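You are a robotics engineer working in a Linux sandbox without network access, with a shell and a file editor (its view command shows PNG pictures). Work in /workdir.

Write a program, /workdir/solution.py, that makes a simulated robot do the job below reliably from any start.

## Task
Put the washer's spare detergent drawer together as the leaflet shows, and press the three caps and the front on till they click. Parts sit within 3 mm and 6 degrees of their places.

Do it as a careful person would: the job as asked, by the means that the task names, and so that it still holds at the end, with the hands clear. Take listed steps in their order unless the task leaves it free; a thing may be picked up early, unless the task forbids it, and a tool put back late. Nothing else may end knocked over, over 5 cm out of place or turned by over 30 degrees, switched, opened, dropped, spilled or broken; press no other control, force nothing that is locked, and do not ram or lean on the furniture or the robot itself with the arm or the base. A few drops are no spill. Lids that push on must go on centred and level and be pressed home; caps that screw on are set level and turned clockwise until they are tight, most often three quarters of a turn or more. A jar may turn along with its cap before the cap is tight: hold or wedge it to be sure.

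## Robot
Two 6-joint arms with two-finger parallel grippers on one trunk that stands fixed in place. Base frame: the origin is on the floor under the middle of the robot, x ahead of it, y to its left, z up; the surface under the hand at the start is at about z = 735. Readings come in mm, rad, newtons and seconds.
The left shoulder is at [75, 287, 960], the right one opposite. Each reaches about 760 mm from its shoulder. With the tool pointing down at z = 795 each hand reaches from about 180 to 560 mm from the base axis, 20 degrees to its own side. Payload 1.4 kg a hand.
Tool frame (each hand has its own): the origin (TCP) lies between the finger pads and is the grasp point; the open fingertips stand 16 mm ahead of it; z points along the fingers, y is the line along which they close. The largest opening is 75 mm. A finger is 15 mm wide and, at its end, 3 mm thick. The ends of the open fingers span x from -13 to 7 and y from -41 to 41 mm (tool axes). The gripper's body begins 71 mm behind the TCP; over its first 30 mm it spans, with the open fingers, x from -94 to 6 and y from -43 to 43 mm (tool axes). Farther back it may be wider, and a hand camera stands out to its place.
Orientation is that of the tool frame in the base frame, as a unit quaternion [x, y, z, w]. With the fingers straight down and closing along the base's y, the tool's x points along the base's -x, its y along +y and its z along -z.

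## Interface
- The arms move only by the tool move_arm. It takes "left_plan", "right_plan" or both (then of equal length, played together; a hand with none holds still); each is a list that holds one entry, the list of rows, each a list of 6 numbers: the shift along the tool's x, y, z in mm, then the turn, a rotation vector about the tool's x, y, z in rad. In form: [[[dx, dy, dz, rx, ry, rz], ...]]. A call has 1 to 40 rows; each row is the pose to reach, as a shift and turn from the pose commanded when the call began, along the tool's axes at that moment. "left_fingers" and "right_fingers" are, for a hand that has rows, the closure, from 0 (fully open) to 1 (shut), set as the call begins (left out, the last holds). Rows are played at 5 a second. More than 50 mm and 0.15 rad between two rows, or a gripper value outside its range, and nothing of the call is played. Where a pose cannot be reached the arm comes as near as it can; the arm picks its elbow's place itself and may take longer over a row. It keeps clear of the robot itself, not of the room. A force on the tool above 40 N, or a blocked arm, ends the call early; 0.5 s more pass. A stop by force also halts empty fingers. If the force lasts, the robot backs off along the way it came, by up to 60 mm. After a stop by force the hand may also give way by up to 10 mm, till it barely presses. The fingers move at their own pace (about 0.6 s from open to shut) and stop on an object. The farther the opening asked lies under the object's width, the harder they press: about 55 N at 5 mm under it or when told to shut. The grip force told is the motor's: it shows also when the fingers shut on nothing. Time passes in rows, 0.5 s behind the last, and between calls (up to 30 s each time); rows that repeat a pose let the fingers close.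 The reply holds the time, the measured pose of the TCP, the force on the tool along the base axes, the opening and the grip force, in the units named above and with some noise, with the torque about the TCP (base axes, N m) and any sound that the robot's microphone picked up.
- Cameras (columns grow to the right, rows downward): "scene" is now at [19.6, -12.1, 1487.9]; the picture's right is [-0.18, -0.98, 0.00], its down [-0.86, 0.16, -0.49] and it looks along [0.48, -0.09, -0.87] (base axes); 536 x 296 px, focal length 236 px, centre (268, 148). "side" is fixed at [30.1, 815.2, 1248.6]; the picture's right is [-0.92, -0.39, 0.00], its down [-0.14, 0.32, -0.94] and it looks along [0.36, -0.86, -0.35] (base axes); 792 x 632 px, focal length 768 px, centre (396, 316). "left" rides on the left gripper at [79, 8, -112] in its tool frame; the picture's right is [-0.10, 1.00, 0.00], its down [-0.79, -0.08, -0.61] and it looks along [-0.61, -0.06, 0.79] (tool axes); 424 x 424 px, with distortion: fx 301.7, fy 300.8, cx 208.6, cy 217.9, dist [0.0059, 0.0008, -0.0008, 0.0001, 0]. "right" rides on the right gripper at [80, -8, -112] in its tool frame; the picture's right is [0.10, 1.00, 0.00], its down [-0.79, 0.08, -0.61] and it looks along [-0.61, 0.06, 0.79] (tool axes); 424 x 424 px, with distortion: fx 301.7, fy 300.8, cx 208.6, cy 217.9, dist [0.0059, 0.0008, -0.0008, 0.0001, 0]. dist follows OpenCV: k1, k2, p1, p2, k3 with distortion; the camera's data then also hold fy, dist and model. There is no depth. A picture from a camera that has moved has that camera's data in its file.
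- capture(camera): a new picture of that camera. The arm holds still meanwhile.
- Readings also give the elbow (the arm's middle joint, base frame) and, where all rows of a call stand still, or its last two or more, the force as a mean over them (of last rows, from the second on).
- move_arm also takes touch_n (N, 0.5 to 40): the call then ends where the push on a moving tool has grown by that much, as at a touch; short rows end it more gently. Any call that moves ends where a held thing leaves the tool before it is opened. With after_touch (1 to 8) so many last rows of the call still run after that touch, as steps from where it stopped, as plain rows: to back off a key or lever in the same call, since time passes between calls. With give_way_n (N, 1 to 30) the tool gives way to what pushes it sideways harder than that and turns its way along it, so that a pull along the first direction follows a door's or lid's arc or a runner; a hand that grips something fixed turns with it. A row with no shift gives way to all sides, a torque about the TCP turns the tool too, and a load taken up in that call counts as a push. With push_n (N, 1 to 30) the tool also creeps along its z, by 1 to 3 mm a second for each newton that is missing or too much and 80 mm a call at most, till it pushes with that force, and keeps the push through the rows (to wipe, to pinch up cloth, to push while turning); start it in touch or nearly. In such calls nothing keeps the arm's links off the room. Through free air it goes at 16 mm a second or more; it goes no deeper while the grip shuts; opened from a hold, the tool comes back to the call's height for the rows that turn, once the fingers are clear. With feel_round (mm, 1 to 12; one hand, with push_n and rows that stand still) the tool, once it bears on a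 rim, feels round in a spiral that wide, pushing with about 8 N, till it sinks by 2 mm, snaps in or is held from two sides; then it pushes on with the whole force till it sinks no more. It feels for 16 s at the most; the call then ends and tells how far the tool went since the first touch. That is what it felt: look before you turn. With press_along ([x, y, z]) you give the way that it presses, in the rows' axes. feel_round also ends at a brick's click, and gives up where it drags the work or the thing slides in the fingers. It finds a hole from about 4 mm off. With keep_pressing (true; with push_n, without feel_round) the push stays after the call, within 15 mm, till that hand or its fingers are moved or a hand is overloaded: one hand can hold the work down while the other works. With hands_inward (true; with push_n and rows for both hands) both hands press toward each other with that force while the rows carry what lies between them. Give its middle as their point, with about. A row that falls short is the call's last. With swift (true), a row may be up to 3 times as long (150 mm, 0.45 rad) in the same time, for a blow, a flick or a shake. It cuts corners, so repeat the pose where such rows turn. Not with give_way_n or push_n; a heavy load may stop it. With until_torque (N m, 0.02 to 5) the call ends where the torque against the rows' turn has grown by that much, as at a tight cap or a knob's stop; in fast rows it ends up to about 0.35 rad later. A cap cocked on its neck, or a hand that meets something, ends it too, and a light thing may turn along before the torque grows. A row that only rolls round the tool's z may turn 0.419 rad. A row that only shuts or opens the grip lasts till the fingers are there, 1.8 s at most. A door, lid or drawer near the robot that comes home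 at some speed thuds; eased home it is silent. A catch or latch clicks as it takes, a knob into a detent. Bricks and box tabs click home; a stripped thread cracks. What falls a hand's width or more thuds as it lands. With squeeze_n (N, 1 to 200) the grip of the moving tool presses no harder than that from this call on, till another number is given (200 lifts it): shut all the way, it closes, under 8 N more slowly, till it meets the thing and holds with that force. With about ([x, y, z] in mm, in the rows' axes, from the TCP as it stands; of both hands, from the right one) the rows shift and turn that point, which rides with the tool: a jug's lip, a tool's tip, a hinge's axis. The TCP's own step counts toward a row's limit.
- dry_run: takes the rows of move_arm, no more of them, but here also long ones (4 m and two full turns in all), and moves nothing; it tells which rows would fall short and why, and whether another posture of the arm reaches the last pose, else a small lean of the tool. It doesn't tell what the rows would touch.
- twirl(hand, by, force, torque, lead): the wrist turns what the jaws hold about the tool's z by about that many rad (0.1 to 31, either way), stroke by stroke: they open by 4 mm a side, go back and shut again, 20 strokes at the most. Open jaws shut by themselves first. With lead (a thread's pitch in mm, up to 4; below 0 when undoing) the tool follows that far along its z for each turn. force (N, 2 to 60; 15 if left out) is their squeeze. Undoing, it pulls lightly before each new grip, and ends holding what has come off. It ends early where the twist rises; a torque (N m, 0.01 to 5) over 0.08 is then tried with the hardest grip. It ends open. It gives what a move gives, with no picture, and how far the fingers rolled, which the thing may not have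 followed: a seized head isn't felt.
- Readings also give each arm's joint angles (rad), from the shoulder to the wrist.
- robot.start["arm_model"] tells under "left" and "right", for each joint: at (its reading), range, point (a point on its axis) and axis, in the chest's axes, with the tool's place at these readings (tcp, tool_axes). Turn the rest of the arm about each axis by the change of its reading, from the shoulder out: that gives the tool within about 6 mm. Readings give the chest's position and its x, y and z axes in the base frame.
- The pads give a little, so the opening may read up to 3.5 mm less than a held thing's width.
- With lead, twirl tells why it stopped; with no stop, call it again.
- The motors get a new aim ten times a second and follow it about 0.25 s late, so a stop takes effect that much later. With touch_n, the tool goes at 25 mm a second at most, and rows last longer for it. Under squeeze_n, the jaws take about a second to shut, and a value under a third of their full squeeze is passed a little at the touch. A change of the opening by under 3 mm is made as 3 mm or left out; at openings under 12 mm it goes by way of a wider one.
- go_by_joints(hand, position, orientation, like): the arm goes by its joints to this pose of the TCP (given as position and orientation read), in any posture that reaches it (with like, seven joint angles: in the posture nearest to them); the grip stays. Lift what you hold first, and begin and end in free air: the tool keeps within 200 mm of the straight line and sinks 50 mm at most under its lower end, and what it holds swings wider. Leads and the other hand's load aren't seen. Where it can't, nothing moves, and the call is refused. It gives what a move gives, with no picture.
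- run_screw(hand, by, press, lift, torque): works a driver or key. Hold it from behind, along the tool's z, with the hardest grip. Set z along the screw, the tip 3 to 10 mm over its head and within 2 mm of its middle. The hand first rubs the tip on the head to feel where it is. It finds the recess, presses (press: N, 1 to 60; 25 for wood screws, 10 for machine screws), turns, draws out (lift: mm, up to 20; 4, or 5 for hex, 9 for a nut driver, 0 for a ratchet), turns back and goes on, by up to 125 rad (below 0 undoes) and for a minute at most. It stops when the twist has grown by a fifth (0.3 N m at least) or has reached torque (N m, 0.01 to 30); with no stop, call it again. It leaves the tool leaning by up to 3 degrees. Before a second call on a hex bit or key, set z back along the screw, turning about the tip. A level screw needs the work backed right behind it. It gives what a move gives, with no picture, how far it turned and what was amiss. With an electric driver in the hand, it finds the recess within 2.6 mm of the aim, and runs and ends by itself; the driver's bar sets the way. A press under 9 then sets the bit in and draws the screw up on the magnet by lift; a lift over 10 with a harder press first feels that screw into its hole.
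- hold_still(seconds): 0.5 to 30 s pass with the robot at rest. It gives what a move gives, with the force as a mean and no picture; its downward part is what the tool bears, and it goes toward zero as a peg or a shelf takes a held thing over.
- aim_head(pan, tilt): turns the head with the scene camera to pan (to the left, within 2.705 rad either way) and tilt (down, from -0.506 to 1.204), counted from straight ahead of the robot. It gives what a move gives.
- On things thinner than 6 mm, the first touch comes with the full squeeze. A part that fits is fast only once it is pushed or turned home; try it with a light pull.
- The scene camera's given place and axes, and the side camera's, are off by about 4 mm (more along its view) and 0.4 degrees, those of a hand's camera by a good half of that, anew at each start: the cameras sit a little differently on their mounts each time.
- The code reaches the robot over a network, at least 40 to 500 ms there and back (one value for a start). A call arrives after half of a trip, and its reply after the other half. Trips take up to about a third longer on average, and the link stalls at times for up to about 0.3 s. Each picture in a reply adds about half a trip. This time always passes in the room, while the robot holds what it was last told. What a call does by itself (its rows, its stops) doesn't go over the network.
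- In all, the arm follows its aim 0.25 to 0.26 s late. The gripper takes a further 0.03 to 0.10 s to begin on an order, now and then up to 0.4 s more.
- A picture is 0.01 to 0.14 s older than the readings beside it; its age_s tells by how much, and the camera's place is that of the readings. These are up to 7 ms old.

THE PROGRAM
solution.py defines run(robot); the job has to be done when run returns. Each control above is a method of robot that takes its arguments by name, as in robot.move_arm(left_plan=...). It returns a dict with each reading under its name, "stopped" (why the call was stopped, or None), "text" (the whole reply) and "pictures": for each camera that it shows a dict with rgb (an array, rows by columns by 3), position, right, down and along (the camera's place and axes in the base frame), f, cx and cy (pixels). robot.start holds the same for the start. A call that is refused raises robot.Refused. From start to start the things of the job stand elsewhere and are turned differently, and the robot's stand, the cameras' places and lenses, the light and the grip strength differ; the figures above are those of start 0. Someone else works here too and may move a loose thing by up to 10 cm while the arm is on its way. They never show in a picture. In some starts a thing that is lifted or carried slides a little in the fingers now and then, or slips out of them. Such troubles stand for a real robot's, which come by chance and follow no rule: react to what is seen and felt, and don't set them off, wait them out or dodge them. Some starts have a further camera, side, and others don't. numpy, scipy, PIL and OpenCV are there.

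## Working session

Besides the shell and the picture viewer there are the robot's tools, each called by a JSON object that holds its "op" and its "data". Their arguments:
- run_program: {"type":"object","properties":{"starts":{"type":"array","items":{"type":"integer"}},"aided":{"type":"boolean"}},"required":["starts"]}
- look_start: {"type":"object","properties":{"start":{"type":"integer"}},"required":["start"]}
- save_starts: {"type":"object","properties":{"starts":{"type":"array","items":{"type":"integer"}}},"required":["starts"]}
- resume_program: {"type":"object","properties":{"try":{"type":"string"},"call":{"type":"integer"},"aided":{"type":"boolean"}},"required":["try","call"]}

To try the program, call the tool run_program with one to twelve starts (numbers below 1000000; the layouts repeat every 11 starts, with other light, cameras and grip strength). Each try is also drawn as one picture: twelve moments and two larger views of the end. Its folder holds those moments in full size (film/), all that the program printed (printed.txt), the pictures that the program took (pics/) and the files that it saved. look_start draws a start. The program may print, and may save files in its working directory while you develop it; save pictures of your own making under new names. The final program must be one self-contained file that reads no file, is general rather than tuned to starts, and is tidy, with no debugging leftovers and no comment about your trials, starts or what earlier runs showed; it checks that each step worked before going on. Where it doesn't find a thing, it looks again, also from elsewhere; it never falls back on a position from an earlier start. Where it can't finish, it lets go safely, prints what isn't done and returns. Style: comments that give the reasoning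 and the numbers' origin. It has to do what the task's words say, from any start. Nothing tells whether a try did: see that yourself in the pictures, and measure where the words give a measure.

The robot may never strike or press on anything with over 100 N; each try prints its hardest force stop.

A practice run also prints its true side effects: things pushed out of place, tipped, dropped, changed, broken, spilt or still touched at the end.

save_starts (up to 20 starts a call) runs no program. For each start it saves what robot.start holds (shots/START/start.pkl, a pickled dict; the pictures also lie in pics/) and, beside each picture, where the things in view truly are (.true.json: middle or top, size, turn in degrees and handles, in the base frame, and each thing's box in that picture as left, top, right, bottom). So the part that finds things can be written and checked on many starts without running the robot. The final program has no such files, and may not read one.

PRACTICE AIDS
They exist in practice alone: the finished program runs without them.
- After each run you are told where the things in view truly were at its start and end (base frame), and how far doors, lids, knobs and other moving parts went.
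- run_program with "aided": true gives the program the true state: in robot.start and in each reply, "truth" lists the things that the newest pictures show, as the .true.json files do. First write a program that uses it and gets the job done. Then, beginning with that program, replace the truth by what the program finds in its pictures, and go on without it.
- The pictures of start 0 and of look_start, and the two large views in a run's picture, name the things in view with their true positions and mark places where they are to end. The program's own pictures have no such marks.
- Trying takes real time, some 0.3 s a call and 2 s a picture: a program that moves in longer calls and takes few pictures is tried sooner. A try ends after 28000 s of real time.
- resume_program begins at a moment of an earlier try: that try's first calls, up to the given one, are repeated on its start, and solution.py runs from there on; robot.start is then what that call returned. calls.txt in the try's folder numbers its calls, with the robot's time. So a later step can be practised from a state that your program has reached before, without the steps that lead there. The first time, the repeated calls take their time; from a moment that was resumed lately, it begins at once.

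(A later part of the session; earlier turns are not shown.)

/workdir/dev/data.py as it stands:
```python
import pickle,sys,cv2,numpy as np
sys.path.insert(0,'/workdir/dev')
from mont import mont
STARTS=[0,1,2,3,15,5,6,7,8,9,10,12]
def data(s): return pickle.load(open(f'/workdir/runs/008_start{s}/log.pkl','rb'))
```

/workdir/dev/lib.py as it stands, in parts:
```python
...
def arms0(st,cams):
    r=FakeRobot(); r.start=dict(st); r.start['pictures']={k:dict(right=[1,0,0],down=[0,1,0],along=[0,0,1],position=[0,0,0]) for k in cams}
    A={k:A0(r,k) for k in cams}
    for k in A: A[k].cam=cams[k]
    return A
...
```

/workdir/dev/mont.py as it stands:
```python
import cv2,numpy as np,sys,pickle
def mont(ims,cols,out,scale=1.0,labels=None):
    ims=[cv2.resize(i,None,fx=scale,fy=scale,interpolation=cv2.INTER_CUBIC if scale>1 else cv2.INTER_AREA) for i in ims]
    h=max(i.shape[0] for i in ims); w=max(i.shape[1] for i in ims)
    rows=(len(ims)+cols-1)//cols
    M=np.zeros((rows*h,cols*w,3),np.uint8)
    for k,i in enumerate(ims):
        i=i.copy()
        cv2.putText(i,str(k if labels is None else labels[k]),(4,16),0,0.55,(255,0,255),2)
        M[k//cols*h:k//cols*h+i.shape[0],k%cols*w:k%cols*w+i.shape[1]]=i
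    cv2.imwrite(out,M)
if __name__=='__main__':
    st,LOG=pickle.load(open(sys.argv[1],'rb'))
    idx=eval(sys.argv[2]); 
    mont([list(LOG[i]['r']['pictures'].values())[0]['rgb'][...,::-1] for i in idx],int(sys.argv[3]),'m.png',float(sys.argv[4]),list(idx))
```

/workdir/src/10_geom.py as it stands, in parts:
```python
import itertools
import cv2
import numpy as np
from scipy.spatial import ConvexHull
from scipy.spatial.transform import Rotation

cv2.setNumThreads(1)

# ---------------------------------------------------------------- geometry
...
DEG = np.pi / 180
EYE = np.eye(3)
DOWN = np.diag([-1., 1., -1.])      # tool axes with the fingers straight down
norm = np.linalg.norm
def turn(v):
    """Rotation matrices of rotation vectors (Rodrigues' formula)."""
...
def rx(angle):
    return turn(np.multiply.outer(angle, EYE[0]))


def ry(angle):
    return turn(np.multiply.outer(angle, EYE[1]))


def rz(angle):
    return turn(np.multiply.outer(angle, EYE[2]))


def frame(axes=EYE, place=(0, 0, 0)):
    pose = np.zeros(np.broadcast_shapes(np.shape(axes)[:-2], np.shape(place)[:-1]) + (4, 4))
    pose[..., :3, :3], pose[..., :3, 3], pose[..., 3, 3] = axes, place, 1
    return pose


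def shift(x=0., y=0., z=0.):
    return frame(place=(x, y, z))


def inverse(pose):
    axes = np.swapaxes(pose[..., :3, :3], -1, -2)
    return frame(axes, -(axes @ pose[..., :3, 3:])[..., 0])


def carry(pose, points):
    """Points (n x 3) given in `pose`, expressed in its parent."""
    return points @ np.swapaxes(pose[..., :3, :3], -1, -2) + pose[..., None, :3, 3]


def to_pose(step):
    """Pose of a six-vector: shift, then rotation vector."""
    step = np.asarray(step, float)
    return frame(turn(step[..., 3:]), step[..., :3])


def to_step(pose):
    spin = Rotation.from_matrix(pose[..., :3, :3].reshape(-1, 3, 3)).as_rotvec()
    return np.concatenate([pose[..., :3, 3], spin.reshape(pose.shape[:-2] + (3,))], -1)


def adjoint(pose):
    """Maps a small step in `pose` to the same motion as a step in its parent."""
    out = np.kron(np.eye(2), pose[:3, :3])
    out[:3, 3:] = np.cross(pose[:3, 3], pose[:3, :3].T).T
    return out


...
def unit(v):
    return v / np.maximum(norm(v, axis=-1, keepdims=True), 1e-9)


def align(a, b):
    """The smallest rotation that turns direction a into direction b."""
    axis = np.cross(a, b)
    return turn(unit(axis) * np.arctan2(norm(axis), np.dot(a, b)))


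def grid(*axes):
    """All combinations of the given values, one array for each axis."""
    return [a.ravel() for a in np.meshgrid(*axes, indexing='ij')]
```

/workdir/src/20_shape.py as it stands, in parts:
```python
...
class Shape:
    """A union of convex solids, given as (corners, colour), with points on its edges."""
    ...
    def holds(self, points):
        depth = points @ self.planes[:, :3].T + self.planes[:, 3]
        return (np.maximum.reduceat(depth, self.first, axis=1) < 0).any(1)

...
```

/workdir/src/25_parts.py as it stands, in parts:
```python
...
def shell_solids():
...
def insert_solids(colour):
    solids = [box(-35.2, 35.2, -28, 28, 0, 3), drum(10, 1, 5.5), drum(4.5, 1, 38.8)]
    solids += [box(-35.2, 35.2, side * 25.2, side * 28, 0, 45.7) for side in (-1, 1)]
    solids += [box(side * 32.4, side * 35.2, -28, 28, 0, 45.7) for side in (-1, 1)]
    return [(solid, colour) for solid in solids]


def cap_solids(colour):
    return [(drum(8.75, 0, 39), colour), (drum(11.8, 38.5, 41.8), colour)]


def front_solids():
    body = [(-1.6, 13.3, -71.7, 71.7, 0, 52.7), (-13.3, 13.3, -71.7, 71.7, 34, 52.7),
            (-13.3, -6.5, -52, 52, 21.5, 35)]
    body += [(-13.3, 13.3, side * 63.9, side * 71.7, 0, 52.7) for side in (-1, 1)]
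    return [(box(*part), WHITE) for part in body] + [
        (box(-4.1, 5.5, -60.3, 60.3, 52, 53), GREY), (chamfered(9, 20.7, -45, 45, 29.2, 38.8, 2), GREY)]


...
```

```bash
cd /workdir; cat > src/30_view.py <<'EOF'


# ---------------------------------------------------------------- pictures

# For each colour: mean, spread and correlations of log(red/green), log(blue/green) and
# log(green), sampled from the cameras' pictures under varied light.
PALETTE = np.array([
    [-.04, -.17, 5.24, .026, .031, .15, -.3, -.1, .6], [.13, -.28, 5.30, .05, .065, .17, -.8, -.8, .6],
    [.06, -.10, 5.29, .033, .048, .20, -.7, -.5, .6], [.11, -.15, 4.75, .045, .05, .22, -.7, -.5, .4],
    [-.48, -.51, 4.80, .18, .12, .35, .8, .3, .3], [.22, -1.11, 5.0, .075, .31, .33, -.66, -.84, .36],
    [-.34, .32, 4.65, .13, .105, .33, -.86, .5, -.7]]).reshape(-1, 3, 3)
BEARINGS = 10       # edge directions that the search tells apart


def camera_pose(picture):
    axes = np.transpose([picture['right'], picture['down'], picture['along']])
    return frame(Rotation.from_matrix(axes).as_matrix(), picture['position'])


def blur(image, sigma):
    return cv2.GaussianBlur(image, (0, 0), sigma)


class View:
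    """One picture with its lens. `free` marks the pixels that the robot doesn't cover.

    Poses are in the camera's frame; `others` are (shape, pose) of things that may hide one.
    """

    def __init__(self, picture, camera=None):
        self.camera = camera
        self.focal = np.array([picture['f'], picture.get('fy', picture['f'])])
        self.centre = np.array([picture['cx'], picture['cy']]) - 0.5
        self.lens = picture.get('dist', np.zeros(5))
        self.image = blur(picture['rgb'].astype(np.float32), 0.5)
        self.size = np.array(self.image.shape[1::-1])
        self.free = np.ones(self.image.shape[:2], np.uint8)

    def project(self, points):
        """Pixels of points (OpenCV's lens model)."""
        k1, k2, p1, p2 = self.lens[:4]
        flat = np.clip(points[..., :2] / np.maximum(points[..., 2:], 1), -3, 3)
        r2 = (flat * flat).sum(-1, keepdims=True)
        flat = flat * (1 + k1 * r2 + k2 * r2 * r2 + 2 * flat @ [[p2], [p1]]) + r2 * [p2, p1]
        return flat * self.focal + self.centre

    def ray(self, pixels):
        rays = np.insert((pixels - self.centre) / self.focal, 2, 1, axis=-1)
        rays[..., :2] += (pixels - self.project(rays)) / self.focal
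        return unit(rays)

    def read(self, image, pixels):
        u, v = np.moveaxis(np.clip(pixels, 0, self.size - 1).round().astype(int), -1, 0)
        return image[..., v, u]

    def shows(self, pixels):
        return ((pixels > 3) & (pixels < self.size - 4)).all(-1) & (self.read(self.free, pixels) > 0)

    def silhouette(self, corners, pose):
        mask = np.zeros_like(self.free)
        outline = cv2.convexHull(self.project(carry(pose, corners)).round().astype(np.int32))
        return cv2.fillConvexPoly(mask, outline, 1)

    @cached_property
    def colours(self):
        """For each colour, the chance that a pixel has it (Student's t, 5 degrees of freedom)."""
        logs = np.log(self.image + 20) @ np.float32([[1, 0, 0], [-1, -1, 1], [0, 1, 0]])
        chances = []
        for mean, spread, (a, b, c) in PALETTE:
            root = np.linalg.cholesky(np.outer(spread, spread) * [[1, a, b], [a, 1, c], [b, c, 1]])
            far = (logs - np.float32(mean)) @ np.float32(np.linalg.inv(root).T)
            chances.append((1 + (far * far).sum(-1) / 5) ** -4 / np.float32(root.diagonal().prod()))
        # The added 1 stands for all colours that aren't in the palette.
        return np.array(chances) / (sum(chances) + 1) * self.free

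    @cached_property
    def contours(self):
        """For each direction, how much of an edge (0 to 1) runs by a pixel."""
        du, dv = (cv2.Sobel(self.image, -1, *order, scale=1 / 8) for order in ((1, 0), (0, 1)))
        uu, uv, vv = (du * du).sum(-1), (du * dv).sum(-1), (dv * dv).sum(-1)
        maps = []
        for angle in np.arange(BEARINGS) * np.pi / BEARINGS:
            c, s = float(np.cos(angle)), float(np.sin(angle))
            across = np.abs(c * c * uu + 2 * c * s * uv + s * s * vv)
            clean = np.sqrt(across) - 1.5 * np.sqrt(np.abs(uu + vv - across))
            maps.append(blur(np.clip(clean / 12, 0, 1) * self.free, 0.8))
        return np.array(maps)

    def unhidden(self, points, others):
        clear = np.ones(len(points), bool)
        for other, where in others:
            way = other.hit(inverse(where)[:3, 3], unit(points) @ where[:3, :3])[0]
            clear &= way > norm(points, axis=1) - 3
        return clear

    def edges(self, shape, pose, others=()):
        """Points, lengths, pixels and picture normals of the shape's edges in sight."""
        seen = shape.outline(inverse(pose)[:3, 3])
        points = carry(pose, shape.point[seen])
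        pixels = self.project(points)
        along = self.project(points + unit(shape.step[seen]) @ pose[:3, :3].T) - pixels
        # An edge that points at the camera has no direction in the picture.
        keep = self.shows(pixels) & (norm(along, axis=1) * points[:, 2] > 0.3 * self.focal[0])
        keep[keep] = self.unhidden(points[keep], others)
        normals = unit(along[keep])[:, ::-1] * (-1, 1)
        return shape.point[seen[keep]], norm(shape.step[seen[keep]], axis=1), pixels[keep], normals

    def faces(self, shape, pose, others=()):
        """Pixels spread over the shape's faces in sight, their colours, and the share in sight."""
        outline = self.project(carry(pose, shape.corners))
        pixels = outline.min(0) + SCATTER * np.ptp(outline, axis=0)
        rays = self.ray(pixels)
        way, colours = shape.hit(inverse(pose)[:3, 3], rays @ pose[:3, :3])
        keep = np.isfinite(way) & self.shows(pixels)
        keep[keep] = self.unhidden(rays[keep] * way[keep, None], others)
        return pixels[keep], colours[keep], keep.sum() / max(np.isfinite(way).sum(), 1)

    def agreement(self, shape, pose, others=(), colours=None):
        """How well (0 to 1) the picture has the shape's colours where the shape would be."""
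        pixels, wanted, _ = self.faces(shape, pose, others)
        chances = self.read(self.colours if colours is None else colours, pixels)
        return (chances.T * ALIKE[wanted]).sum() / max(len(pixels), 1)

    def slide(self, shape, poses, reach, others=(), colours=None):
        """Slides each pose over the picture, by up to `reach` pixels, to where its colours
        and edges suit best. Gives (score, pose), the best first."""
        stride = 1 + reach // 20
        reach -= reach % stride
        colours = np.tensordot(ALIKE, self.colours if colours is None else colours, 1)
        maps = np.pad(np.concatenate([colours, self.contours]), ((0, 0), (reach, reach), (reach, reach)))
        windows = sliding_window_view(maps, (2 * reach + 1,) * 2, (1, 2))[..., ::stride, ::stride]
        found = []
        for pose in poses:
            _, _, rims, normals = self.edges(shape, pose, others)
            pixels, wanted, _ = self.faces(shape, pose, others)
            if min(len(rims), len(pixels)) < 6:
                continue
            bearings = np.round(np.arctan2(*normals.T[::-1]) / np.pi * BEARINGS).astype(int) % BEARINGS
            score = sum(windows[(layers, *spots.round().astype(int).T[::-1])].mean(0)
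                        for layers, spots in ((wanted, pixels), (len(COLOURS) + bearings, rims)))
            move = np.array(np.unravel_index(score.argmax(), score.shape))[::-1] * stride - reach
            # Turned about the camera, a shape keeps its looks.
            swing = align(self.ray(pixels.mean(0)), self.ray(pixels.mean(0) + move))
            found.append((score.max(), frame(swing) @ pose))
        return sorted(found, key=lambda entry: -entry[0])

    def match(self, pixels, normals, reach):
        """The nearest strong edge across each point: its offset in pixels and a weight."""
        steps = np.arange(-reach - 1.5, reach + 1.6, 0.5)
        lines = pixels[:, None] + steps[:, None] * normals[:, None]
        profile = 0
        for aside in (-1, 0, 1):
            where = (lines + aside * normals[:, None, ::-1] * (1, -1)).astype(np.float32)
            profile += cv2.remap(self.image, where, None, cv2.INTER_CUBIC,
                                 borderMode=cv2.BORDER_REPLICATE) / 3
        slope = norm(profile[:, 2:] - profile[:, :-2], axis=2)
        before, here, after = slope[:, :-2], slope[:, 1:-1], slope[:, 2:]
        # Grain gives slopes of up to 4 levels a pixel; 20 is a plain edge.
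        strength = np.where((here > before) & (here >= after) & (here > 4), np.minimum(here / 20, 1), 0)
        offset = steps[2:-2] + 0.25 * (before - after) / np.minimum(before - 2 * here + after, -1e-6)
        best = (strength * np.exp(-0.5 * (steps[2:-2] / (0.6 * reach)) ** 2)).argmax(1)
        rows = np.arange(len(best))
        return np.where(strength[rows, best] > 0, offset[rows, best], 0), strength[rows, best]

    def fit(self, shape, pose, guess, spread, others=(), reaches=(4, 3, 2, 2)):
        """Pulls a shape's edges onto the picture's, held by `guess` with covariance `spread`.

        Gives the pose, the share of edges that match and the edges' information matrix.
        """
        hold = np.linalg.inv(spread)
        for reach in reaches:
            points, lengths, pixels, normals = self.edges(shape, pose, others)
            if len(points) < 6:
                return guess, 0., np.zeros((6, 6))
            offset, strength = self.match(pixels, normals, reach)
            target = pixels + offset[:, None] * normals
            for _ in range(3):
                seen = carry(pose, points)
                miss = ((self.project(seen) - target) * normals).sum(1)
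                pull = np.c_[normals, -(normals * seen[:, :2]).sum(1) / seen[:, 2]]
                pull = pull * self.focal[0] / seen[:, 2:] @ pose[:3, :3]
                slope = np.c_[pull, np.cross(points, pull)]
                # Neighbours err alike: 6 pixels of edge count as one reading good to 0.6.
                weight = (strength * np.minimum(lengths * self.focal[0] / seen[:, 2] / 6, 1)
                          / 0.6 ** 2 / (1 + (miss / (0.3 * reach)) ** 2))
                information = slope.T @ (slope * weight[:, None])
                pose = pose @ to_pose(-np.linalg.solve(
                    information + hold, slope.T @ (weight * miss) + hold @ to_step(inverse(guess) @ pose)))
        share = (strength * np.exp(-0.5 * (miss / 0.7) ** 2)) @ lengths / lengths.sum()
        return pose, share, information
EOF
python - <<'EOF'
s=open('/workdir/src/10_geom.py').read()
s=s.replace('''import itertools
import cv2
import numpy as np
''','''import itertools
from functools import cached_property

import cv2
import numpy as np
from numpy.lib.stride_tricks import sliding_window_view
from scipy.linalg import block_diag
''')
open('/workdir/src/10_geom.py','w').write(s)
s=open('/workdir/src/30_view.py').read()
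s=s.replace('''BEARINGS = 10       # edge directions that the search tells apart
''','''ALIKE = np.eye(len(COLOURS), dtype=np.float32)
ALIKE[WHITE, GREY] = 0.5    # white in shadow looks grey
BEARINGS = 10               # edge directions that the search tells apart
SCATTER = np.outer(np.arange(400), (0.754878, 0.569840)) % 1    # spread evenly over a square
''')
open('/workdir/src/30_view.py','w').write(s)
EOF
cat > src/40_belief.py <<'EOF'


# ------------------------------------------------------------------ belief

def spreads(shifts, degrees):
    """Standard deviations of a pose, from mm and degrees."""
    return np.r_[np.ones(3) * shifts, np.ones(3) * degrees * DEG]


class Belief:
    """One Kalman filter over the errors of the arms and cameras and the poses of the things.

    The readings are off by up to 2 cm and 7 degrees and the fits leave under 1 mm, so
    everything is aimed by what the cameras see; the filter carries that from look to look.
    """

    def __init__(self):
        self.covariance = np.zeros((0, 0))
        self.members = []

    def enrol(self, member, spread):
        first = len(self.covariance)
        self.covariance = block_diag(self.covariance, np.diag(spread ** 2))
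        self.members.append(member)
        return np.arange(first, first + len(spread))

    def loosen(self, entries, covariance, afresh=False):
        if afresh:
            self.covariance[entries] = self.covariance[:, entries] = 0
        self.covariance[np.ix_(entries, entries)] += covariance

    def learn(self, slope, spread, step, information):
        """Takes in a fit that moved a pose by `step` from its forecast (covariance `spread`)."""
        gain = self.covariance @ slope.T @ np.linalg.inv(spread)
        left = np.linalg.inv(information + np.linalg.inv(spread))
        self.covariance -= gain @ (spread - left) @ gain.T
        self.covariance = (self.covariance + self.covariance.T) / 2
        for member in self.members:
            member.correct(gain[member.entries] @ step)


class Node:
    """A pose that rides on a parent: an arm, another node, or None for the room."""

    def __init__(self, belief, parent=None, local=frame(), spread=np.zeros(6)):
        self.belief, self.parent, self.local = belief, parent, local
        self.entries = belief.enrol(self, spread)

    @property
    def pose(self):
        return self.parent.pose @ self.local if self.parent else self.local

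    def slope(self):
        """How a small step of this pose depends on the filter's entries."""
        own = np.eye(len(self.belief.covariance))[self.entries]
        return own + adjoint(inverse(self.local)) @ self.parent.slope() if self.parent else own

    def correct(self, step):
        self.local = self.local @ to_pose(step)

    def seen_from(self, other):
        """This pose in another's frame, and its slope."""
        if other is None:
            return self.pose, self.slope()
        pose = inverse(other.pose) @ self.pose
        return pose, self.slope() - adjoint(inverse(pose)) @ other.slope()

    def attach(self, parent, symmetry=frame()):
        """Goes over to another parent, or to other axes of a symmetric thing, without moving."""
        pose, slope = self.seen_from(parent)
        change = np.eye(slope.shape[1])
        change[self.entries] = adjoint(inverse(symmetry)) @ slope
        self.belief.covariance = change @ self.belief.covariance @ change.T
        self.parent, self.local = parent, pose @ symmetry

    def noise(self, spread, local=None):
        """Covariance of this pose for spreads given along the parent's axes."""
        axes = np.kron(np.eye(2), (self.local if local is None else local)[:3, :3])
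        return axes.T @ np.diag(spread ** 2) @ axes

    def loosen(self, spread):
        self.belief.loosen(self.entries, self.noise(spread))

    def put(self, parent, local, spread):
        self.parent, self.local = parent, local
        self.belief.loosen(self.entries, self.noise(spread), afresh=True)
EOF
cat > src/50_arm.py <<'EOF'


# -------------------------------------------------------------------- arms
# Joints: azimuth, shoulder, elbow, wrist pitch, wrist side, roll. The lengths (mm) are
# those of robot.start['arm_model'].

UPPER_ARM, FOREARM, WRIST, BEND = 264., 252.24, 74., 0.24017
TCP = np.array([44., 0, 166.2])                 # from the wrist's centre, in the tool's axes
HIGH = np.array([0, 0, 1.75, 1.25, 0, 0])       # hand drawn in, 26 cm over the table
STIFFNESS = np.array([80., 80, 80, 10, 10, 10]) * 1000      # N mm / rad, from presses on the table
FULL_WIDTH = 75.

# A finger's cuts along the tool's z: (z, least x, thickness), from its outline in the pictures.
FINGER = np.array([(16, -6.2, 2.7), (-10.5, -27, 7.5), (-34, -50, 17.3), (-60, -95, 28)])


class Trouble(Exception):
    """A step didn't go as planned."""


def finger_solids(width):
    solids = []
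    for side in (-1, 1):
        cuts = [box(x, 5.5, side * width / 2, side * (width / 2 + thick), z, z)[::2] for z, x, thick in FINGER]
        solids += [(np.vstack(pair), GREY) for pair in zip(cuts, cuts[1:])]
    return solids


def link_angles(q):
    """How far the upper arm, the forearm and the wrist lean from upright."""
    return np.cumsum(q[..., 1:4], -1) - (0, BEND, 0)


def weight_torque(q):
    """Torque of the arm's weight on each joint (N m), for links of 1.5, 1.0 and 0.9 kg."""
    lean = link_angles(q)
    torque = np.zeros(q.shape)
    torque[..., 3:0:-1] = np.cumsum((np.sin(lean) * (7.9, 4.5, 1.4))[..., ::-1], -1)
    torque[..., 4] = -0.5 * np.sin(q[..., 4]) * np.cos(lean[..., 2])
    return torque


def friction(q):
    """How far each joint trails its command while it moves (measured in free moves)."""
    return ((0.28, 0.37, 0.7, 0.55, 0.75, 0.65) + np.abs(weight_torque(q)) * (0, 0.1, 0.05, 0.3, 0.2, 0)) * DEG


class Arm:
    """An arm's kinematics, its errors and its plain moves.

    The errors are five sets of six: joint offsets, sag under weight, a shift and turn of
    the hand along the room's axes, gear play, and what each move adds by chance. Their
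    spreads come from comparing readings with pictures of the shell from many sides.
    """
    OFFSET, SAG, DRIFT, PLAY, CHANCE = np.arange(30).reshape(5, 6)
    SPREAD = np.r_[np.array([.6, 1.2, .9, 2.2, 1, 2.4, 0, .1, .1, .1, .1, 0]) * DEG,
                   spreads((6, 3, 4), (.7, .4, .4)), np.full(6, .08 * DEG), np.full(6, .04 * DEG)]

    def __init__(self, robot, side, belief):
        self.robot, self.side, self.belief = robot, side, belief
        left = side == 'left'
        self.base = np.array([60, 300 if left else -300, 960.])
        self.signs = np.array([-1, 1, 1, 1, 1, -1] if left else [1, 1, 1, 1, -1, 1])
        self.limits = np.sort(self.from_readings(np.transpose(robot.start['arm_model'][side]['range'])), 0)
        self.parking = HIGH + (85 * DEG * np.sign(self.base[1]), 0, 0, 0, 0, 0)
        self.reply = robot.start
        self.command = self.read_pose()
        self.heading = np.zeros(6)      # the way that each joint moved last
        self.trim = np.zeros(6)         # what the last fine approach needed beyond friction()
        self.error = np.zeros(30)
        self.error[self.PLAY[0]] = -0.15 * DEG
        self.entries = belief.enrol(self, self.SPREAD)
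        mount = inverse(self.command) @ camera_pose(robot.start['pictures'][side])
        self.camera = Node(belief, self, mount, spreads(2.5, 0.25))
        self.held = None

    def from_readings(self, angles):
        """The third of the seven readings is a dummy; the side joint reads 90 degrees when straight."""
        return (np.delete(angles, 2, -1) - (0, 0, 0, 0, np.pi / 2, 0)) * self.signs

    def read_pose(self):
        axes = Rotation.from_quat(self.reply[self.side + '_orientation']).as_matrix()
        return frame(axes, self.reply[self.side + '_position'])

    @property
    def q(self):
        return self.from_readings(self.reply[self.side + '_joint angles'])

    @property
    def width(self):
        return self.reply[self.side + '_width']

    def forward(self, q):
        """The tool's pose as it is read at these joint angles."""
        lean = link_angles(q)
        out = 20 + np.sin(lean) @ (UPPER_ARM, FOREARM, WRIST)
        up = np.cos(lean) @ (UPPER_ARM, FOREARM, WRIST)
        axes = rz(q[..., 0]) @ ry(lean[..., 2] - np.pi) @ rx(q[..., 4]) @ DOWN @ rz(q[..., 5])
        wrist = np.stack([out * np.cos(q[..., 0]), out * np.sin(q[..., 0]), up], -1)
        return frame(axes, self.base + wrist + axes @ TCP)

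    def backward(self, pose):
        """Joint angles that read as this pose; out of reach, the elbow comes out straight."""
        x, y, z = np.moveaxis(pose[..., :3, 3] - pose[..., :3, :3] @ TCP - self.base, -1, 0)
        azimuth = np.arctan2(y, x)
        axes = rz(-azimuth) @ pose[..., :3, :3]
        lean = np.arctan2(axes[..., 0, 2], axes[..., 2, 2]) % (2 * np.pi)
        out, up = np.hypot(x, y) - 20 - WRIST * np.sin(lean), z - WRIST * np.cos(lean)
        cosine = (out ** 2 + up ** 2 - UPPER_ARM ** 2 - FOREARM ** 2) / (2 * UPPER_ARM * FOREARM)
        knee = np.arccos(np.clip(cosine, -1, 1))
        shoulder = np.arctan2(out, up) - np.arctan2(FOREARM * np.sin(knee), UPPER_ARM + FOREARM * np.cos(knee))
        return np.stack([azimuth, shoulder, knee + BEND, lean - shoulder - knee - BEND,
                         np.arcsin(np.clip(axes[..., 1, 2], -1, 1)),
                         np.arctan2(axes[..., 1, 0], axes[..., 1, 1])], -1)

    def slack(self, q):
        """The angle left to the nearest joint limit, or to an elbow that is nearly straight."""
        to_limits = np.minimum(q - self.limits[0], self.limits[1] - q).min(-1)
        return np.minimum(to_limits, q[..., 2] - BEND - 0.3)

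    def joint_error(self, q, error):
        return (error[..., self.OFFSET] + error[..., self.SAG] * weight_torque(q)
                + error[..., self.PLAY] * self.heading + error[..., self.CHANCE])

    def true_pose(self, q, error=None):
        error = self.error if error is None else error
        pose, drift = self.forward(q + self.joint_error(q, error)), error[..., self.DRIFT]
        return frame(turn(drift[..., 3:]) @ pose[..., :3, :3], pose[..., :3, 3] + drift[..., :3])

    def solve(self, pose):
        """The readings at which the tool truly has this pose."""
        drift = self.error[self.DRIFT]
        q = self.backward(frame(turn(-drift[3:]) @ pose[..., :3, :3], pose[..., :3, 3] - drift[:3]))
        return q - self.joint_error(q - self.joint_error(q, self.error), self.error)

    @property
    def pose(self):
        return self.true_pose(self.q)

    def slope(self):
        slope = np.zeros((6, len(self.belief.covariance)))
        nudged = self.true_pose(self.q, self.error + 1e-5 * np.eye(30))
        slope[:, self.entries] = to_step(inverse(self.pose) @ nudged).T / 1e-5
        return slope

    def correct(self, step):
        self.error = self.error + step

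    def note(self, reply):
        """Takes new readings. The error model fits only nearby: it loses 1 mm in 20 degrees."""
        before, self.reply = self.q, reply
        change = self.q - before
        moved = np.abs(change) > 0.25 * DEG
        self.error[self.CHANCE[moved]] = 0
        self.belief.loosen(self.entries[self.CHANCE[moved]], np.diag(self.SPREAD[self.CHANCE[moved]] ** 2), True)
        self.belief.loosen(self.entries[self.DRIFT], np.diag(spreads(1, 0.15) ** 2) * norm(change) / (20 * DEG))
        self.heading = np.where(moved, np.sign(change), self.heading)
EOF
```

```text
(no output)
```

```bash
cd /workdir; ls -la src; wc -l src/*; tail -20 src/50_arm.py; head -20 src/10_geom.py
```

```text
total 44
drwxr-xr-x 2 agent agent  4096 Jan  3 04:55 .
drwxr-xr-x 8 agent agent  4096 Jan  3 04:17 ..
-rw-r--r-- 1 agent agent  2861 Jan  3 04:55 10_geom.py
-rw-r--r-- 1 agent agent  3648 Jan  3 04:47 20_shape.py
-rw-r--r-- 1 agent agent  2011 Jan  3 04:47 25_parts.py
-rw-r--r-- 1 agent agent 10634 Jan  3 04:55 30_view.py
-rw-r--r-- 1 agent agent  3563 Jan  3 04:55 40_belief.py
-rw-r--r-- 1 agent agent  7519 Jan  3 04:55 50_arm.py
   99 src/10_geom.py
   73 src/20_shape.py
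   44 src/25_parts.py
  193 src/30_view.py
   86 src/40_belief.py
  157 src/50_arm.py
  652 total
        return self.true_pose(self.q)

    def slope(self):
        slope = np.zeros((6, len(self.belief.covariance)))
        nudged = self.true_pose(self.q, self.error + 1e-5 * np.eye(30))
        slope[:, self.entries] = to_step(inverse(self.pose) @ nudged).T / 1e-5
        return slope

    def correct(self, step):
        self.error = self.error + step

    def note(self, reply):
        """Takes new readings. The error model fits only nearby: it loses 1 mm in 20 degrees."""
        before, self.reply = self.q, reply
        change = self.q - before
        moved = np.abs(change) > 0.25 * DEG
        self.error[self.CHANCE[moved]] = 0
        self.belief.loosen(self.entries[self.CHANCE[moved]], np.diag(self.SPREAD[self.CHANCE[moved]] ** 2), True)
        self.belief.loosen(self.entries[self.DRIFT], np.diag(spreads(1, 0.15) ** 2) * norm(change) / (20 * DEG))
        self.heading = np.where(moved, np.sign(change), self.heading)
import itertools
from functools import cached_property

import cv2
import numpy as np
from numpy.lib.stride_tricks import sliding_window_view
from scipy.linalg import block_diag
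from scipy.spatial import ConvexHull
from scipy.spatial.transform import Rotation

cv2.setNumThreads(1)

# ---------------------------------------------------------------- geometry
# Poses are 4 x 4 matrices in mm; all helpers take stacks of them as well.

DEG = np.pi / 180
EYE = np.eye(3)
DOWN = np.diag([-1., 1., -1.])      # tool axes with the fingers straight down
norm = np.linalg.norm
```

```bash
cd /workdir; cat > src/60_things.py <<'EOF'


# ------------------------------------------------------------------ things

X, Y, Z = EYE
TABLE_TOP, BOARD_TOP = 735., 744.
STANDS = (275, -65), (335, -65)     # where the dividers' stands are fixed on the board


def grips(middle, half, closing, width, opening, depth, cost=0., turns=range(-180, 180, 15), heading=-Z):
    """Grips on a face with this middle and half size, `width` thick along `closing`.

    The fingers point along `heading`, turned about `closing` by each of `turns` (degrees),
    and their tips reach `depth` past the face's border.
    """
    for angle, y in itertools.product(turns, (closing, -closing)):
        z = turn(closing * angle * DEG) @ heading
        border = np.min(np.divide(half, np.abs(z) + 1e-9))
        tool = frame(np.transpose([np.cross(y, z), y, z]), middle - z * (border - depth + FINGER[0, 0]))
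        yield Grip(tool, width, opening, cost)


Grip = namedtuple('Grip', 'tool width opening cost')
LEANS = range(-45, 46, 15)


def shell_grips():
    """Walls near the middle are pinched; the outer one serves once the pockets are filled."""
    walls = ((-6, .5, 25), Y, 0), ((-43.5, 30, 25), X, 1), ((31.5, 30, 25), X, 1), ((-12, -61, 25), Y, 3)
    return [grip for place, across, cost in walls for grip in grips(place, 10, across, 3, 22, 20, cost, LEANS)]


def insert_grips():
    """Across its 56 mm it goes into the shell; a wall is pinched only to fetch it nearer."""
    middle, half = (0, 0, 22.9), (35.2, 28, 22.9)
    return [*grips(middle, half, Y, 56, 75, 17), *grips(middle, half, X, 70.4, 75, 17, 6),
            *grips((33.8, 0, 35), 10.7, X, 2.8, 20, 19, 1, LEANS), *grips((0, 26.6, 35), 10.7, Y, 2.8, 18, 19, 1, LEANS)]


def cap_grips():
    return list(grips((0, 0, 40.2), 1.6, Y, 23.6, 45, 9.6, 0, [*range(-135, 136, 15), -50, 50]))


def divider_grips():
    """By the tab's faces; by its edges only if the divider has fallen flat."""
    return [*grips((0, 0, 44), 12, X, 2.7, 22, 19, 0, LEANS), *grips((0, 0, 46), 1, Y, 29.4, 48, 2, 6, LEANS)]


def front_grips():
    """From above it is held at y = -30, where the inner finger ends over the open channel."""
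    found = [*grips((0, -30, 46), 6.7, X, 26.6, 54, 12, 0, (-30, -15, 0, 15, 30))]
    for side in (-1, 1):
        found += grips((0, side * 60, 42), 11, X, 26.6, 54, 22, 1, [-side * a for a in (15, 30, 45, 60, 75)])
        found += grips((6, side * 25, 26.4), 7.3, Z, 52.7, 75, 17, 1, range(-60, 61, 15), -X)
    return found


class Thing(Node):
    """A part. `ups` are those of its own directions that can point up when it rests, the
    usual ones first; `fold` counts the turns about its z that leave it the same."""

    def __init__(self, belief, name, solids, colour, ups=(Z,), fold=1, grips=(), spacing=3.):
        super().__init__(belief)
        self.name, self.colour, self.shape = name, colour, Shape(solids, spacing)
        self.rests = [align(unit(up), Z) if up[2] > -1 else rx(np.pi) for up in ups]
        self.symmetries = frame(rz(np.arange(fold) * 2 * np.pi / fold))
        self.grips = [grip for grip in grips if self.takes(grip)]
        self.known = False
        self.done = False

    def takes(self, grip):
        """Whether the fingers stay clear of the part's other walls, open and nearly shut."""
        return not any(self.shape.holds(carry(grip.tool, finger_shape(width).point)).any()
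                       for width in (grip.width + 2, grip.opening))

    def resting(self, rest, x, y, level, yaw):
        """Poses in which the thing rests with its middle over (x, y)."""
        origin = -rest @ self.shape.middle * (1, 1, 0) - Z * (self.shape.corners @ rest[2]).min()
        return frame(rz(yaw), np.stack(np.broadcast_arrays(x, y, level), -1)) @ frame(rest, origin)

    @property
    def centre(self):
        return carry(self.pose, self.shape.middle[None])[0]


@lru_cache
def finger_shape(width):
    return Shape(finger_solids(width), 2., creases=False)


class Scene:
    """Where the things are, as far as the cameras have shown."""

    def __init__(self, robot):
        self.robot = robot
        self.belief = belief = Belief()
        self.arms = [Arm(robot, side, belief) for side in ('left', 'right')]
        self.head = Node(belief, Node(belief), frame(), spreads((3, 3, 5), 0.4))
        colours = {'green': GREEN, 'yellow': YELLOW, 'blue': BLUE}
        lying = np.array([np.cos(4.5 * DEG), 0, np.sin(4.5 * DEG)])     # a cap's head props it up
        self.board = Thing(belief, 'board', BOARD, WOOD, spacing=10)
        self.shell = Thing(belief, 'shell', shell_solids(), WHITE, grips=shell_grips(), spacing=4)
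        self.front = Thing(belief, 'front', front_solids(), WHITE, (Z, X, Y, -Y, -X, -Z), 1, front_grips())
        self.inserts = [Thing(belief, name + ' insert', insert_solids(colour), colour, (Z, X, Y, -Z), 2,
                              insert_grips()) for name, colour in colours.items()]
        self.caps = [Thing(belief, name + ' cap', cap_solids(colour), colour, (Z, lying, -Z), 24, cap_grips(), 2)
                     for name, colour in colours.items()]
        self.dividers = [Thing(belief, name + ' divider', DIVIDER, GREY, (X,), 2, divider_grips(), 2)
                         for name in ('first', 'second')]
        self.stands = [Thing(belief, 'stand', STAND, WOOD) for _ in STANDS]
        # In this order each thing can be told from what is left unexplained by those before it.
        self.parts = [self.shell, *self.inserts, self.front, *self.caps, *self.dividers]
        self.things = [self.board, *self.stands, *self.parts]

    # Taking pictures

    def photograph(self, arm):
        view = View(self.robot.capture(camera=arm.side)['pictures'][arm.side], arm.camera)
        view.free[305:] = 0     # the gripper's body
        for corners, _ in finger_solids(arm.width):
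            view.free &= 1 - view.silhouette(corners, inverse(arm.camera.local))
        view.free = cv2.erode(view.free, np.ones((7, 7), np.uint8))
        return view

    def calibrate(self, arm):
        """Finds how the camera sits on the hand from the outline of the open fingers."""
        view = View(self.robot.capture(camera=arm.side)['pictures'][arm.side], arm.camera)
        view.free[255:] = 0
        guess = inverse(arm.camera.local)
        fingers, spread = finger_shape(FULL_WIDTH), np.diag(spreads(2.5, 0.2) ** 2)
        starts = view.slide(fingers, [guess], 18)[:1]
        pose, share, _ = view.fit(fingers, starts[0][1], guess, spread, reaches=(8, 6, 4, 3, 2, 2))
        if share > 0.5:
            arm.camera.put(arm, inverse(pose), spreads(0.5, 0.2))
        return share > 0.5

    def overview(self, pan=0., tilt=0.95):
        self.robot.aim_head(pan=pan, tilt=tilt)
        picture = self.robot.capture(camera='scene')['pictures']['scene']
        self.head.parent.local = camera_pose(picture)
        return View(picture, self.head)

    # Finding things in them

    def company(self, view, thing):
        """The other things that may hide this one, as (shape, pose in the camera's frame)."""
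        into, company = inverse(view.camera.pose), []
        here = unit(carry(into, thing.centre[None])[0])
        for other in self.things[1:]:
            there = carry(into, other.centre[None])[0]
            near = norm(np.cross(here, there)) < norm(thing.shape.half) + norm(other.shape.half) + 30
            if other.known and other is not thing and near:
                company.append((other.shape, into @ other.pose))
        return company

    def best_fit(self, view, thing, trials, others, colours=None):
        """Fits from each (start, guess, spread); gives the best as (score, pose, information, guess)."""
        best = -np.inf, None, None, None
        for start, guess, spread in trials:
            pose, share, information = view.fit(thing.shape, start, guess, spread, others, (6, 4, 3, 2, 2))
            step = to_step(inverse(guess) @ pose)
            score = (share * view.agreement(thing.shape, pose, others, colours)
                     - 0.003 * step @ np.linalg.solve(spread, step))
            if score > best[0]:
                best = score, pose, information, guess
        return best

    def follow(self, view, thing, least=0.35):
        """Looks for a thing where it is believed to be, and learns from it. None if out of sight."""
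        guess, slope = thing.seen_from(view.camera)
        others = self.company(view, thing)
        if view.faces(thing.shape, guess, others)[2] < 0.2:
            return None
        # Any fit may be off by 0.15 pixels and, as sizes aren't exact, 0.2 % in distance.
        middle = carry(guess, thing.shape.middle[None])[0]
        pixel, ray = norm(middle) / view.focal[0], middle @ guess[:3, :3]
        spread = slope @ self.belief.covariance @ slope.T + block_diag(
            EYE * (0.15 * pixel) ** 2 + np.outer(ray, ray) * 0.002 ** 2, EYE * (0.05 * DEG) ** 2)
        reach = int(np.clip(3 * np.sqrt(spread.diagonal()[:3].max()) / pixel, 4, 60))
        starts = guess @ to_pose(SAMPLES[:4 + min(reach, 20)] @ np.linalg.cholesky(spread).T)
        starts = [guess] + [pose for _, pose in view.slide(thing.shape, starts, reach, others)[:3]]
        score, pose, information, _ = self.best_fit(view, thing, [(s, guess, spread) for s in starts], others)
        thing.score = score
        if score > least:
            self.belief.learn(slope, spread, to_step(inverse(guess) @ pose), information)
        return score > least

    def expected(self, view, but=None):
        """The colour that each pixel would have with only the known things on the table."""
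        into = inverse(view.camera.pose)
        colours = np.full(view.free.shape, TABLE)
        things = [t for t in self.things if t.known and t is not but]
        for thing in sorted(things, key=lambda t: (t is not self.board, t.centre[2])):
            pose = into @ thing.pose
            v, u = np.nonzero(view.silhouette(thing.shape.corners, pose))
            if len(u):
                step = 1 + int(np.sqrt(len(u) / 6000))
                cells, index = np.unique(u // step + 1j * (v // step), return_inverse=True)
                rays = view.ray((np.c_[cells.real, cells.imag] + 0.5) * step - 0.5)
                way, colour = thing.shape.hit(inverse(pose)[:3, 3], rays @ pose[:3, :3])
                colours[v, u] = np.where(np.isfinite(way), colour, -1)[index].clip(None, 9) if False else np.where(
                    np.isfinite(way)[index], colour[index], colours[v, u])
        return colours

    def level(self, x, y):
        """The height of the table or board at these places."""
        if not self.board.known:
            return np.full(np.shape(x), TABLE_TOP)
        return np.where(self.inside_board(x, y) > 0, BOARD_TOP, TABLE_TOP)

    def inside_board(self, x, y):
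        """How far places lie inside the board's outline."""
        flat = (np.stack([x, y], -1) - self.board.pose[:2, 3]) @ self.board.pose[:2, :2]
        return (self.board.shape.half[:2] - np.abs(flat)).min(-1)

    def hunt(self, view, thing, rests, least=0.25):
        """Searches a whole picture for a thing that rests in one of the given ways."""
        into = inverse(view.camera.pose)
        explained = np.take_along_axis(view.colours, self.expected(view, thing)[None], 0)
        gain = view.colours - explained * 0.7
        # Seen from above, the thing is a patch of its colour and size that nothing else explains.
        size = np.sqrt(np.prod(np.sort(thing.shape.half)[1:]))
        pixels = view.project(carry(into, np.c_[PLAN, self.level(*PLAN.T) + thing.shape.half.min()]))
        patch = (view.read(gain[thing.colour].clip(0), pixels) * view.shows(pixels)).reshape(PLAN_SIZE)
        patch = (blur(patch, 0.6 * size / CELL) - blur(patch, 1.5 * size / CELL)).ravel() * (PLAN[:, 0] < 700)
        flat = thing in (self.board, self.shell)
        spread = spreads((30, 30, 0.5), (0.2, 0.2, 20)) if flat else spreads((30, 30, 4), (5, 5, 20))
        yaws = np.arange(-120, -59, 4) if thing is self.board else np.arange(0, 360, 7.5 if flat else 15)
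        best = least, None
        for _ in range(3):
            if patch.max() < 0.02:
                break
            x, y = PLAN[patch.argmax()]
            patch[norm(PLAN - (x, y), axis=1) < 1.3 * size] = 0
            poses = [thing.resting(rest, x, y, self.level(x, y),
                                   yaws[yaws < 360 / len(thing.symmetries) if abs(rest[2, 2]) > 0.9 else ...] * DEG)
                     for rest in rests]
            thing.local, thing.parent = poses[0][0], None
            others = self.company(view, thing)
            reach = int((0.6 * size + 12) * view.focal[0] / norm((into @ thing.local)[:3, 3]))
            trials = []
            for _, start in view.slide(thing.shape, into @ np.concatenate(poses), reach, others, gain)[:5]:
                guess = self.settled(thing, view.camera.pose @ start, rests)
                trials.append((into @ guess, into @ guess, thing.noise(spread, guess) + np.diag(spreads(3, 0.4) ** 2)))
            score, pose, _, guess = self.best_fit(view, thing, trials, others, gain)
            if score > best[0]:
                best = score, view.camera.pose @ pose
            if score > 2 * least:
                break
        thing.known, thing.score = best[1] is not None, best[0]
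        if thing.known:
            thing.put(None, self.settled(thing, best[1], rests), spread * (0.3, 0.3, 1, 1, 1, 0.3))
            self.follow(view, thing, 0.)
        return thing.known

    def settled(self, thing, pose, rests):
        """The resting pose that comes nearest to this one."""
        rest = max(rests, key=lambda r: r[2] @ pose[2, :3])
        x, y, _ = carry(pose, thing.shape.middle[None])[0]
        level = TABLE_TOP if thing is self.board else self.level(x, y)
        spin = pose[:3, :3] @ rest.T
        return thing.resting(rest, x, y, level, np.arctan2(spin[1, 0] - spin[0, 1], spin[0, 0] + spin[1, 1]))


CELL = 5.
PLAN = np.transpose(grid(np.arange(100, 900, CELL), np.arange(-900, 900, CELL)))    # the table, from above
PLAN_SIZE = 160, 360
SAMPLES = np.random.default_rng(0).normal(size=(24, 6)) * np.sign(np.arange(24))[:, None]
EOF
python - <<'EOF'
s=open('/workdir/src/60_things.py').read()
s=s.replace('''np.where(np.isfinite(way), colour, -1)[index].clip(None, 9) if False else np.where(
                    np.isfinite(way)[index], colour[index], colours[v, u])''','''np.where(np.isfinite(way)[index], colour[index], colours[v, u])''')
open('/workdir/src/60_things.py','w').write(s)
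s=open('/workdir/src/10_geom.py').read()
s=s.replace('from functools import cached_property','from collections import namedtuple\nfrom functools import cached_property, lru_cache')
open('/workdir/src/10_geom.py','w').write(s)
EOF
cd dev; cat > lib2.py <<'EOF'
import glob,sys,pickle,time
for f in sorted(glob.glob('/workdir/src/*.py')): exec(compile(open(f).read(),f,'exec'),globals())
from data import *
np.set_printoptions(suppress=True,linewidth=200,precision=2)
class Fake:
    def __init__(s,start):
        st,s.tr,s.LOG,cams=data(start); s.start=dict(st); s.start['pictures']={}
        for k,c in cams.items():
            T=frame(Rotation.from_quat(st[k+'_orientation']).as_matrix(),st[k+'_position'])@c
            s.start['pictures'][k]=dict(right=T[:3,0],down=T[:3,1],along=T[:3,2],position=T[:3,3])
        s.i=0
    def aim_head(s,**k): pass
    def capture(s,camera): return dict(pictures={camera:s.LOG[s.i]['pic']})
def truth_of(t,tr):
    w={'first':'divider','second':'divider'}.get(t.name.split()[0]); c=[x for x in tr if (w in x['name'] if w else all(k in x['name'] for k in t.name.split()))]
    return min(c,key=lambda x:norm(x['centre']-t.centre)) if c else None
def paint(sc,view,k=2):
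    im=cv2.resize(view.image.clip(0,255).astype(np.uint8)[...,::-1],None,fx=k,fy=k,interpolation=cv2.INTER_CUBIC)
    for t in sc.things:
        if not t.known: continue
        P,l,px,n=view.edges(t.shape,inverse(view.camera.pose)@t.pose,sc.company(view,t))
        for p in px: cv2.circle(im,tuple(np.round(((p+0.5)*k-0.5)*16).astype(int)),9,(0,0,255) if t.colour!=WOOD else (255,0,255),-1,cv2.LINE_AA,4)
    return im
EOF
cat > t_head.py <<'EOF'
from lib2 import *
ims=[]
for s in STARTS[int(sys.argv[1])::2]:
    t0=time.time(); r=Fake(s); sc=Scene(r); t1=time.time(); r.i=int(sys.argv[2]); v=sc.overview(); out=[]
    sc.hunt(v,sc.board,sc.board.rests)
    for st,d,(u,w) in zip(sc.stands,sc.dividers,STANDS):
        st.put(sc.board,shift(u,w,9),spreads(2,0.5)); d.put(st,frame(),spreads(.3,.5)); st.known=d.known=True
    for t in sc.parts:
        if not t.known: sc.hunt(v,t,t.rests[:1 if 'insert' in t.name else 2])
    for t in [sc.board]+sc.parts:
        x=truth_of(t,r.tr)
        if not t.known: out.append(t.name+' LOST'); continue
        up=np.degrees(np.arccos(t.pose[2,2])); yaw=np.degrees(np.arctan2(-t.pose[0,1],t.pose[1,1]))
        out.append('%s %.2f'%(''.join(w[0] for w in t.name.split()),getattr(t,'score',0))+(' d%.0f t%.0f'%(norm(t.centre-x['centre']),up-x['tilt'])+(' y%.0f'%((yaw-x['yaw']+90)%180-90) if 'cap' not in t.name else '') if x else ''))
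    print(s,'%.1f %.1f'%(t1-t0,time.time()-t1),' | '.join(out),flush=True)
    ims.append(paint(sc,v,3)[220:620,330:1330])
mont(ims,2,'../m%s.png'%sys.argv[1],1)
EOF
export OMP_NUM_THREADS=1; python t_head.py 0 0 & python t_head.py 1 0; wait
```

```text
1 0.5 2.4 board LOST | s 0.71 d11 t0 y-0 | gi 0.81 d7 t1 y1 | yi 0.84 d13 t1 y-0 | bi 0.70 d13 t2 y0 | f 0.43 d957 t-4 y77 | gc 0.81 d9 t-1 | yc 0.54 d13 t0 | bc 0.60 d13 t-1 | fd 0.00 d98 t0 y-30 | sd 0.00 d51 t0 y-30
0 0.5 2.6 board LOST | s 0.70 d11 t0 y-0 | gi 0.73 d12 t4 y-3 | yi 0.83 d10 t1 y-1 | bi 0.83 d14 t1 y1 | f 0.44 d503 t-5 y81 | gc 0.75 d4 t-0 | yc 0.33 d13 t0 | bc 0.63 d13 t1 | fd 0.00 d777 t0 y-39 | sd 0.00 d836 t0 y-39
3 0.4 2.5 board LOST | s 0.68 d14 t0 y-1 | gi 0.79 d19 t4 y1 | yi 0.81 d15 t4 y-0 | bi 0.82 d20 t5 y-6 | f 0.39 d856 t88 y76 | gc 0.72 d19 t1 | yc 0.35 d18 t1 | bc 0.66 d16 t1 | fd 0.00 d754 t0 y-34 | sd 0.00 d813 t0 y-34
2 0.4 2.8 b 0.39 | s 0.74 d12 t0 y-0 | gi 0.82 d14 t3 y0 | yi 0.88 d21 t4 y-0 | bi 0.86 d23 t-2 y-0 | f 0.77 d12 t4 y30 | gc 0.69 d10 t0 | yc 0.71 d12 t2 | bc 0.79 d40 t87 | fd 0.00 d10 t0 y-0 | sd 0.00 d65 t0 y-0
5 0.4 2.6 b 0.44 | s 0.64 d14 t0 y-1 | gi 0.78 d25 t-4 y-2 | yi 0.80 d26 t-3 y-0 | bi 0.79 d20 t4 y3 | f 0.70 d15 t-1 y38 | gc 0.62 d18 t1 | yc 0.69 d17 t1 | bc 0.65 d20 t1 | fd 0.00 d19 t0 y0 | sd 0.00 d19 t0 y0
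15 0.4 2.6 b 0.37 | s 0.71 d8 t0 y-0 | gi 0.80 d10 t1 y0 | yi 0.83 d10 t-3 y1 | bi 0.80 d13 t4 y1 | f 0.41 d453 t92 y-79 | gc 0.66 d10 t0 | yc 0.70 d7 t2 | bc 0.71 d10 t1 | fd 0.00 d105 t0 y-0 | sd 0.00 d45 t0 y-0
7 0.4 2.9 b 0.45 | s 0.60 d8 t0 y-0 | gi 0.79 d9 t3 y0 | yi 0.87 d13 t2 y0 | bi 0.81 d8 t3 y0 | f 0.36 d699 t90 y71 | gc 0.87 d12 t1 | yc 0.81 d10 t1 | bc 0.58 d10 t-1 | fd 0.00 d4 t0 y-0 | sd 0.00 d64 t0 y-0
6 0.4 2.8 b 0.38 | s 0.66 d9 t0 y-1 | gi 0.79 d17 t-0 y-0 | yi 0.85 d11 t2 y-2 | bi 0.82 d11 t0 y-0 | f 0.42 d990 t89 y-27 | gc 0.67 d12 t0 | yc 0.60 d11 t0 | bc 0.69 d11 t0 | fd 0.00 d65 t0 y-1 | sd 0.00 d6 t0 y-1
9 0.4 2.8 b 0.43 | s 0.28 d802 t0 y-80 | gi 0.76 d10 t-4 y0 | yi 0.83 d9 t2 y-0 | bi 0.83 d8 t1 y-0 | f 0.53 d121 t-2 y-47 | gc 0.71 d362 t0 | yc 0.66 d289 t87 | bc 0.78 d253 t0 | fd 0.00 d25 t0 y-0 | sd 0.00 d85 t0 y-0
8 0.4 2.8 b 0.40 | s 0.68 d25 t0 y-0 | gi 0.80 d22 t1 y1 | yi 0.85 d26 t1 y0 | bi 0.88 d28 t-1 y1 | f 0.46 d556 t89 y-86 | gc 0.78 d27 t1 | yellow cap LOST | bc 0.66 d25 t-1 | fd 0.00 d76 t0 y1 | sd 0.00 d17 t0 y1
12 0.3 2.7 b 0.34 | s 0.75 d11 t0 y1 | gi 0.82 d9 t2 y1 | yi 0.81 d12 t3 y0 | bi 0.73 d18 t3 y2 | f 0.75 d11 t-0 y8 | gc 0.79 d13 t0 | yc 0.46 d12 t0 | bc 0.67 d13 t-1 | fd 0.00 d122 t0 y0 | sd 0.00 d62 t0 y0
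10 0.3 3.0 b 0.51 | s 0.71 d23 t0 y1 | gi 0.77 d23 t2 y2 | yi 0.85 d25 t0 y1 | bi 0.84 d25 t3 y0 | f 0.76 d22 t0 y-4 | gc 0.77 d25 t0 | yc 0.84 d24 t1 | bc 0.60 d25 t0 | fd 0.00 d24 t0 y0 | sd 0.00 d24 t0 y0
```

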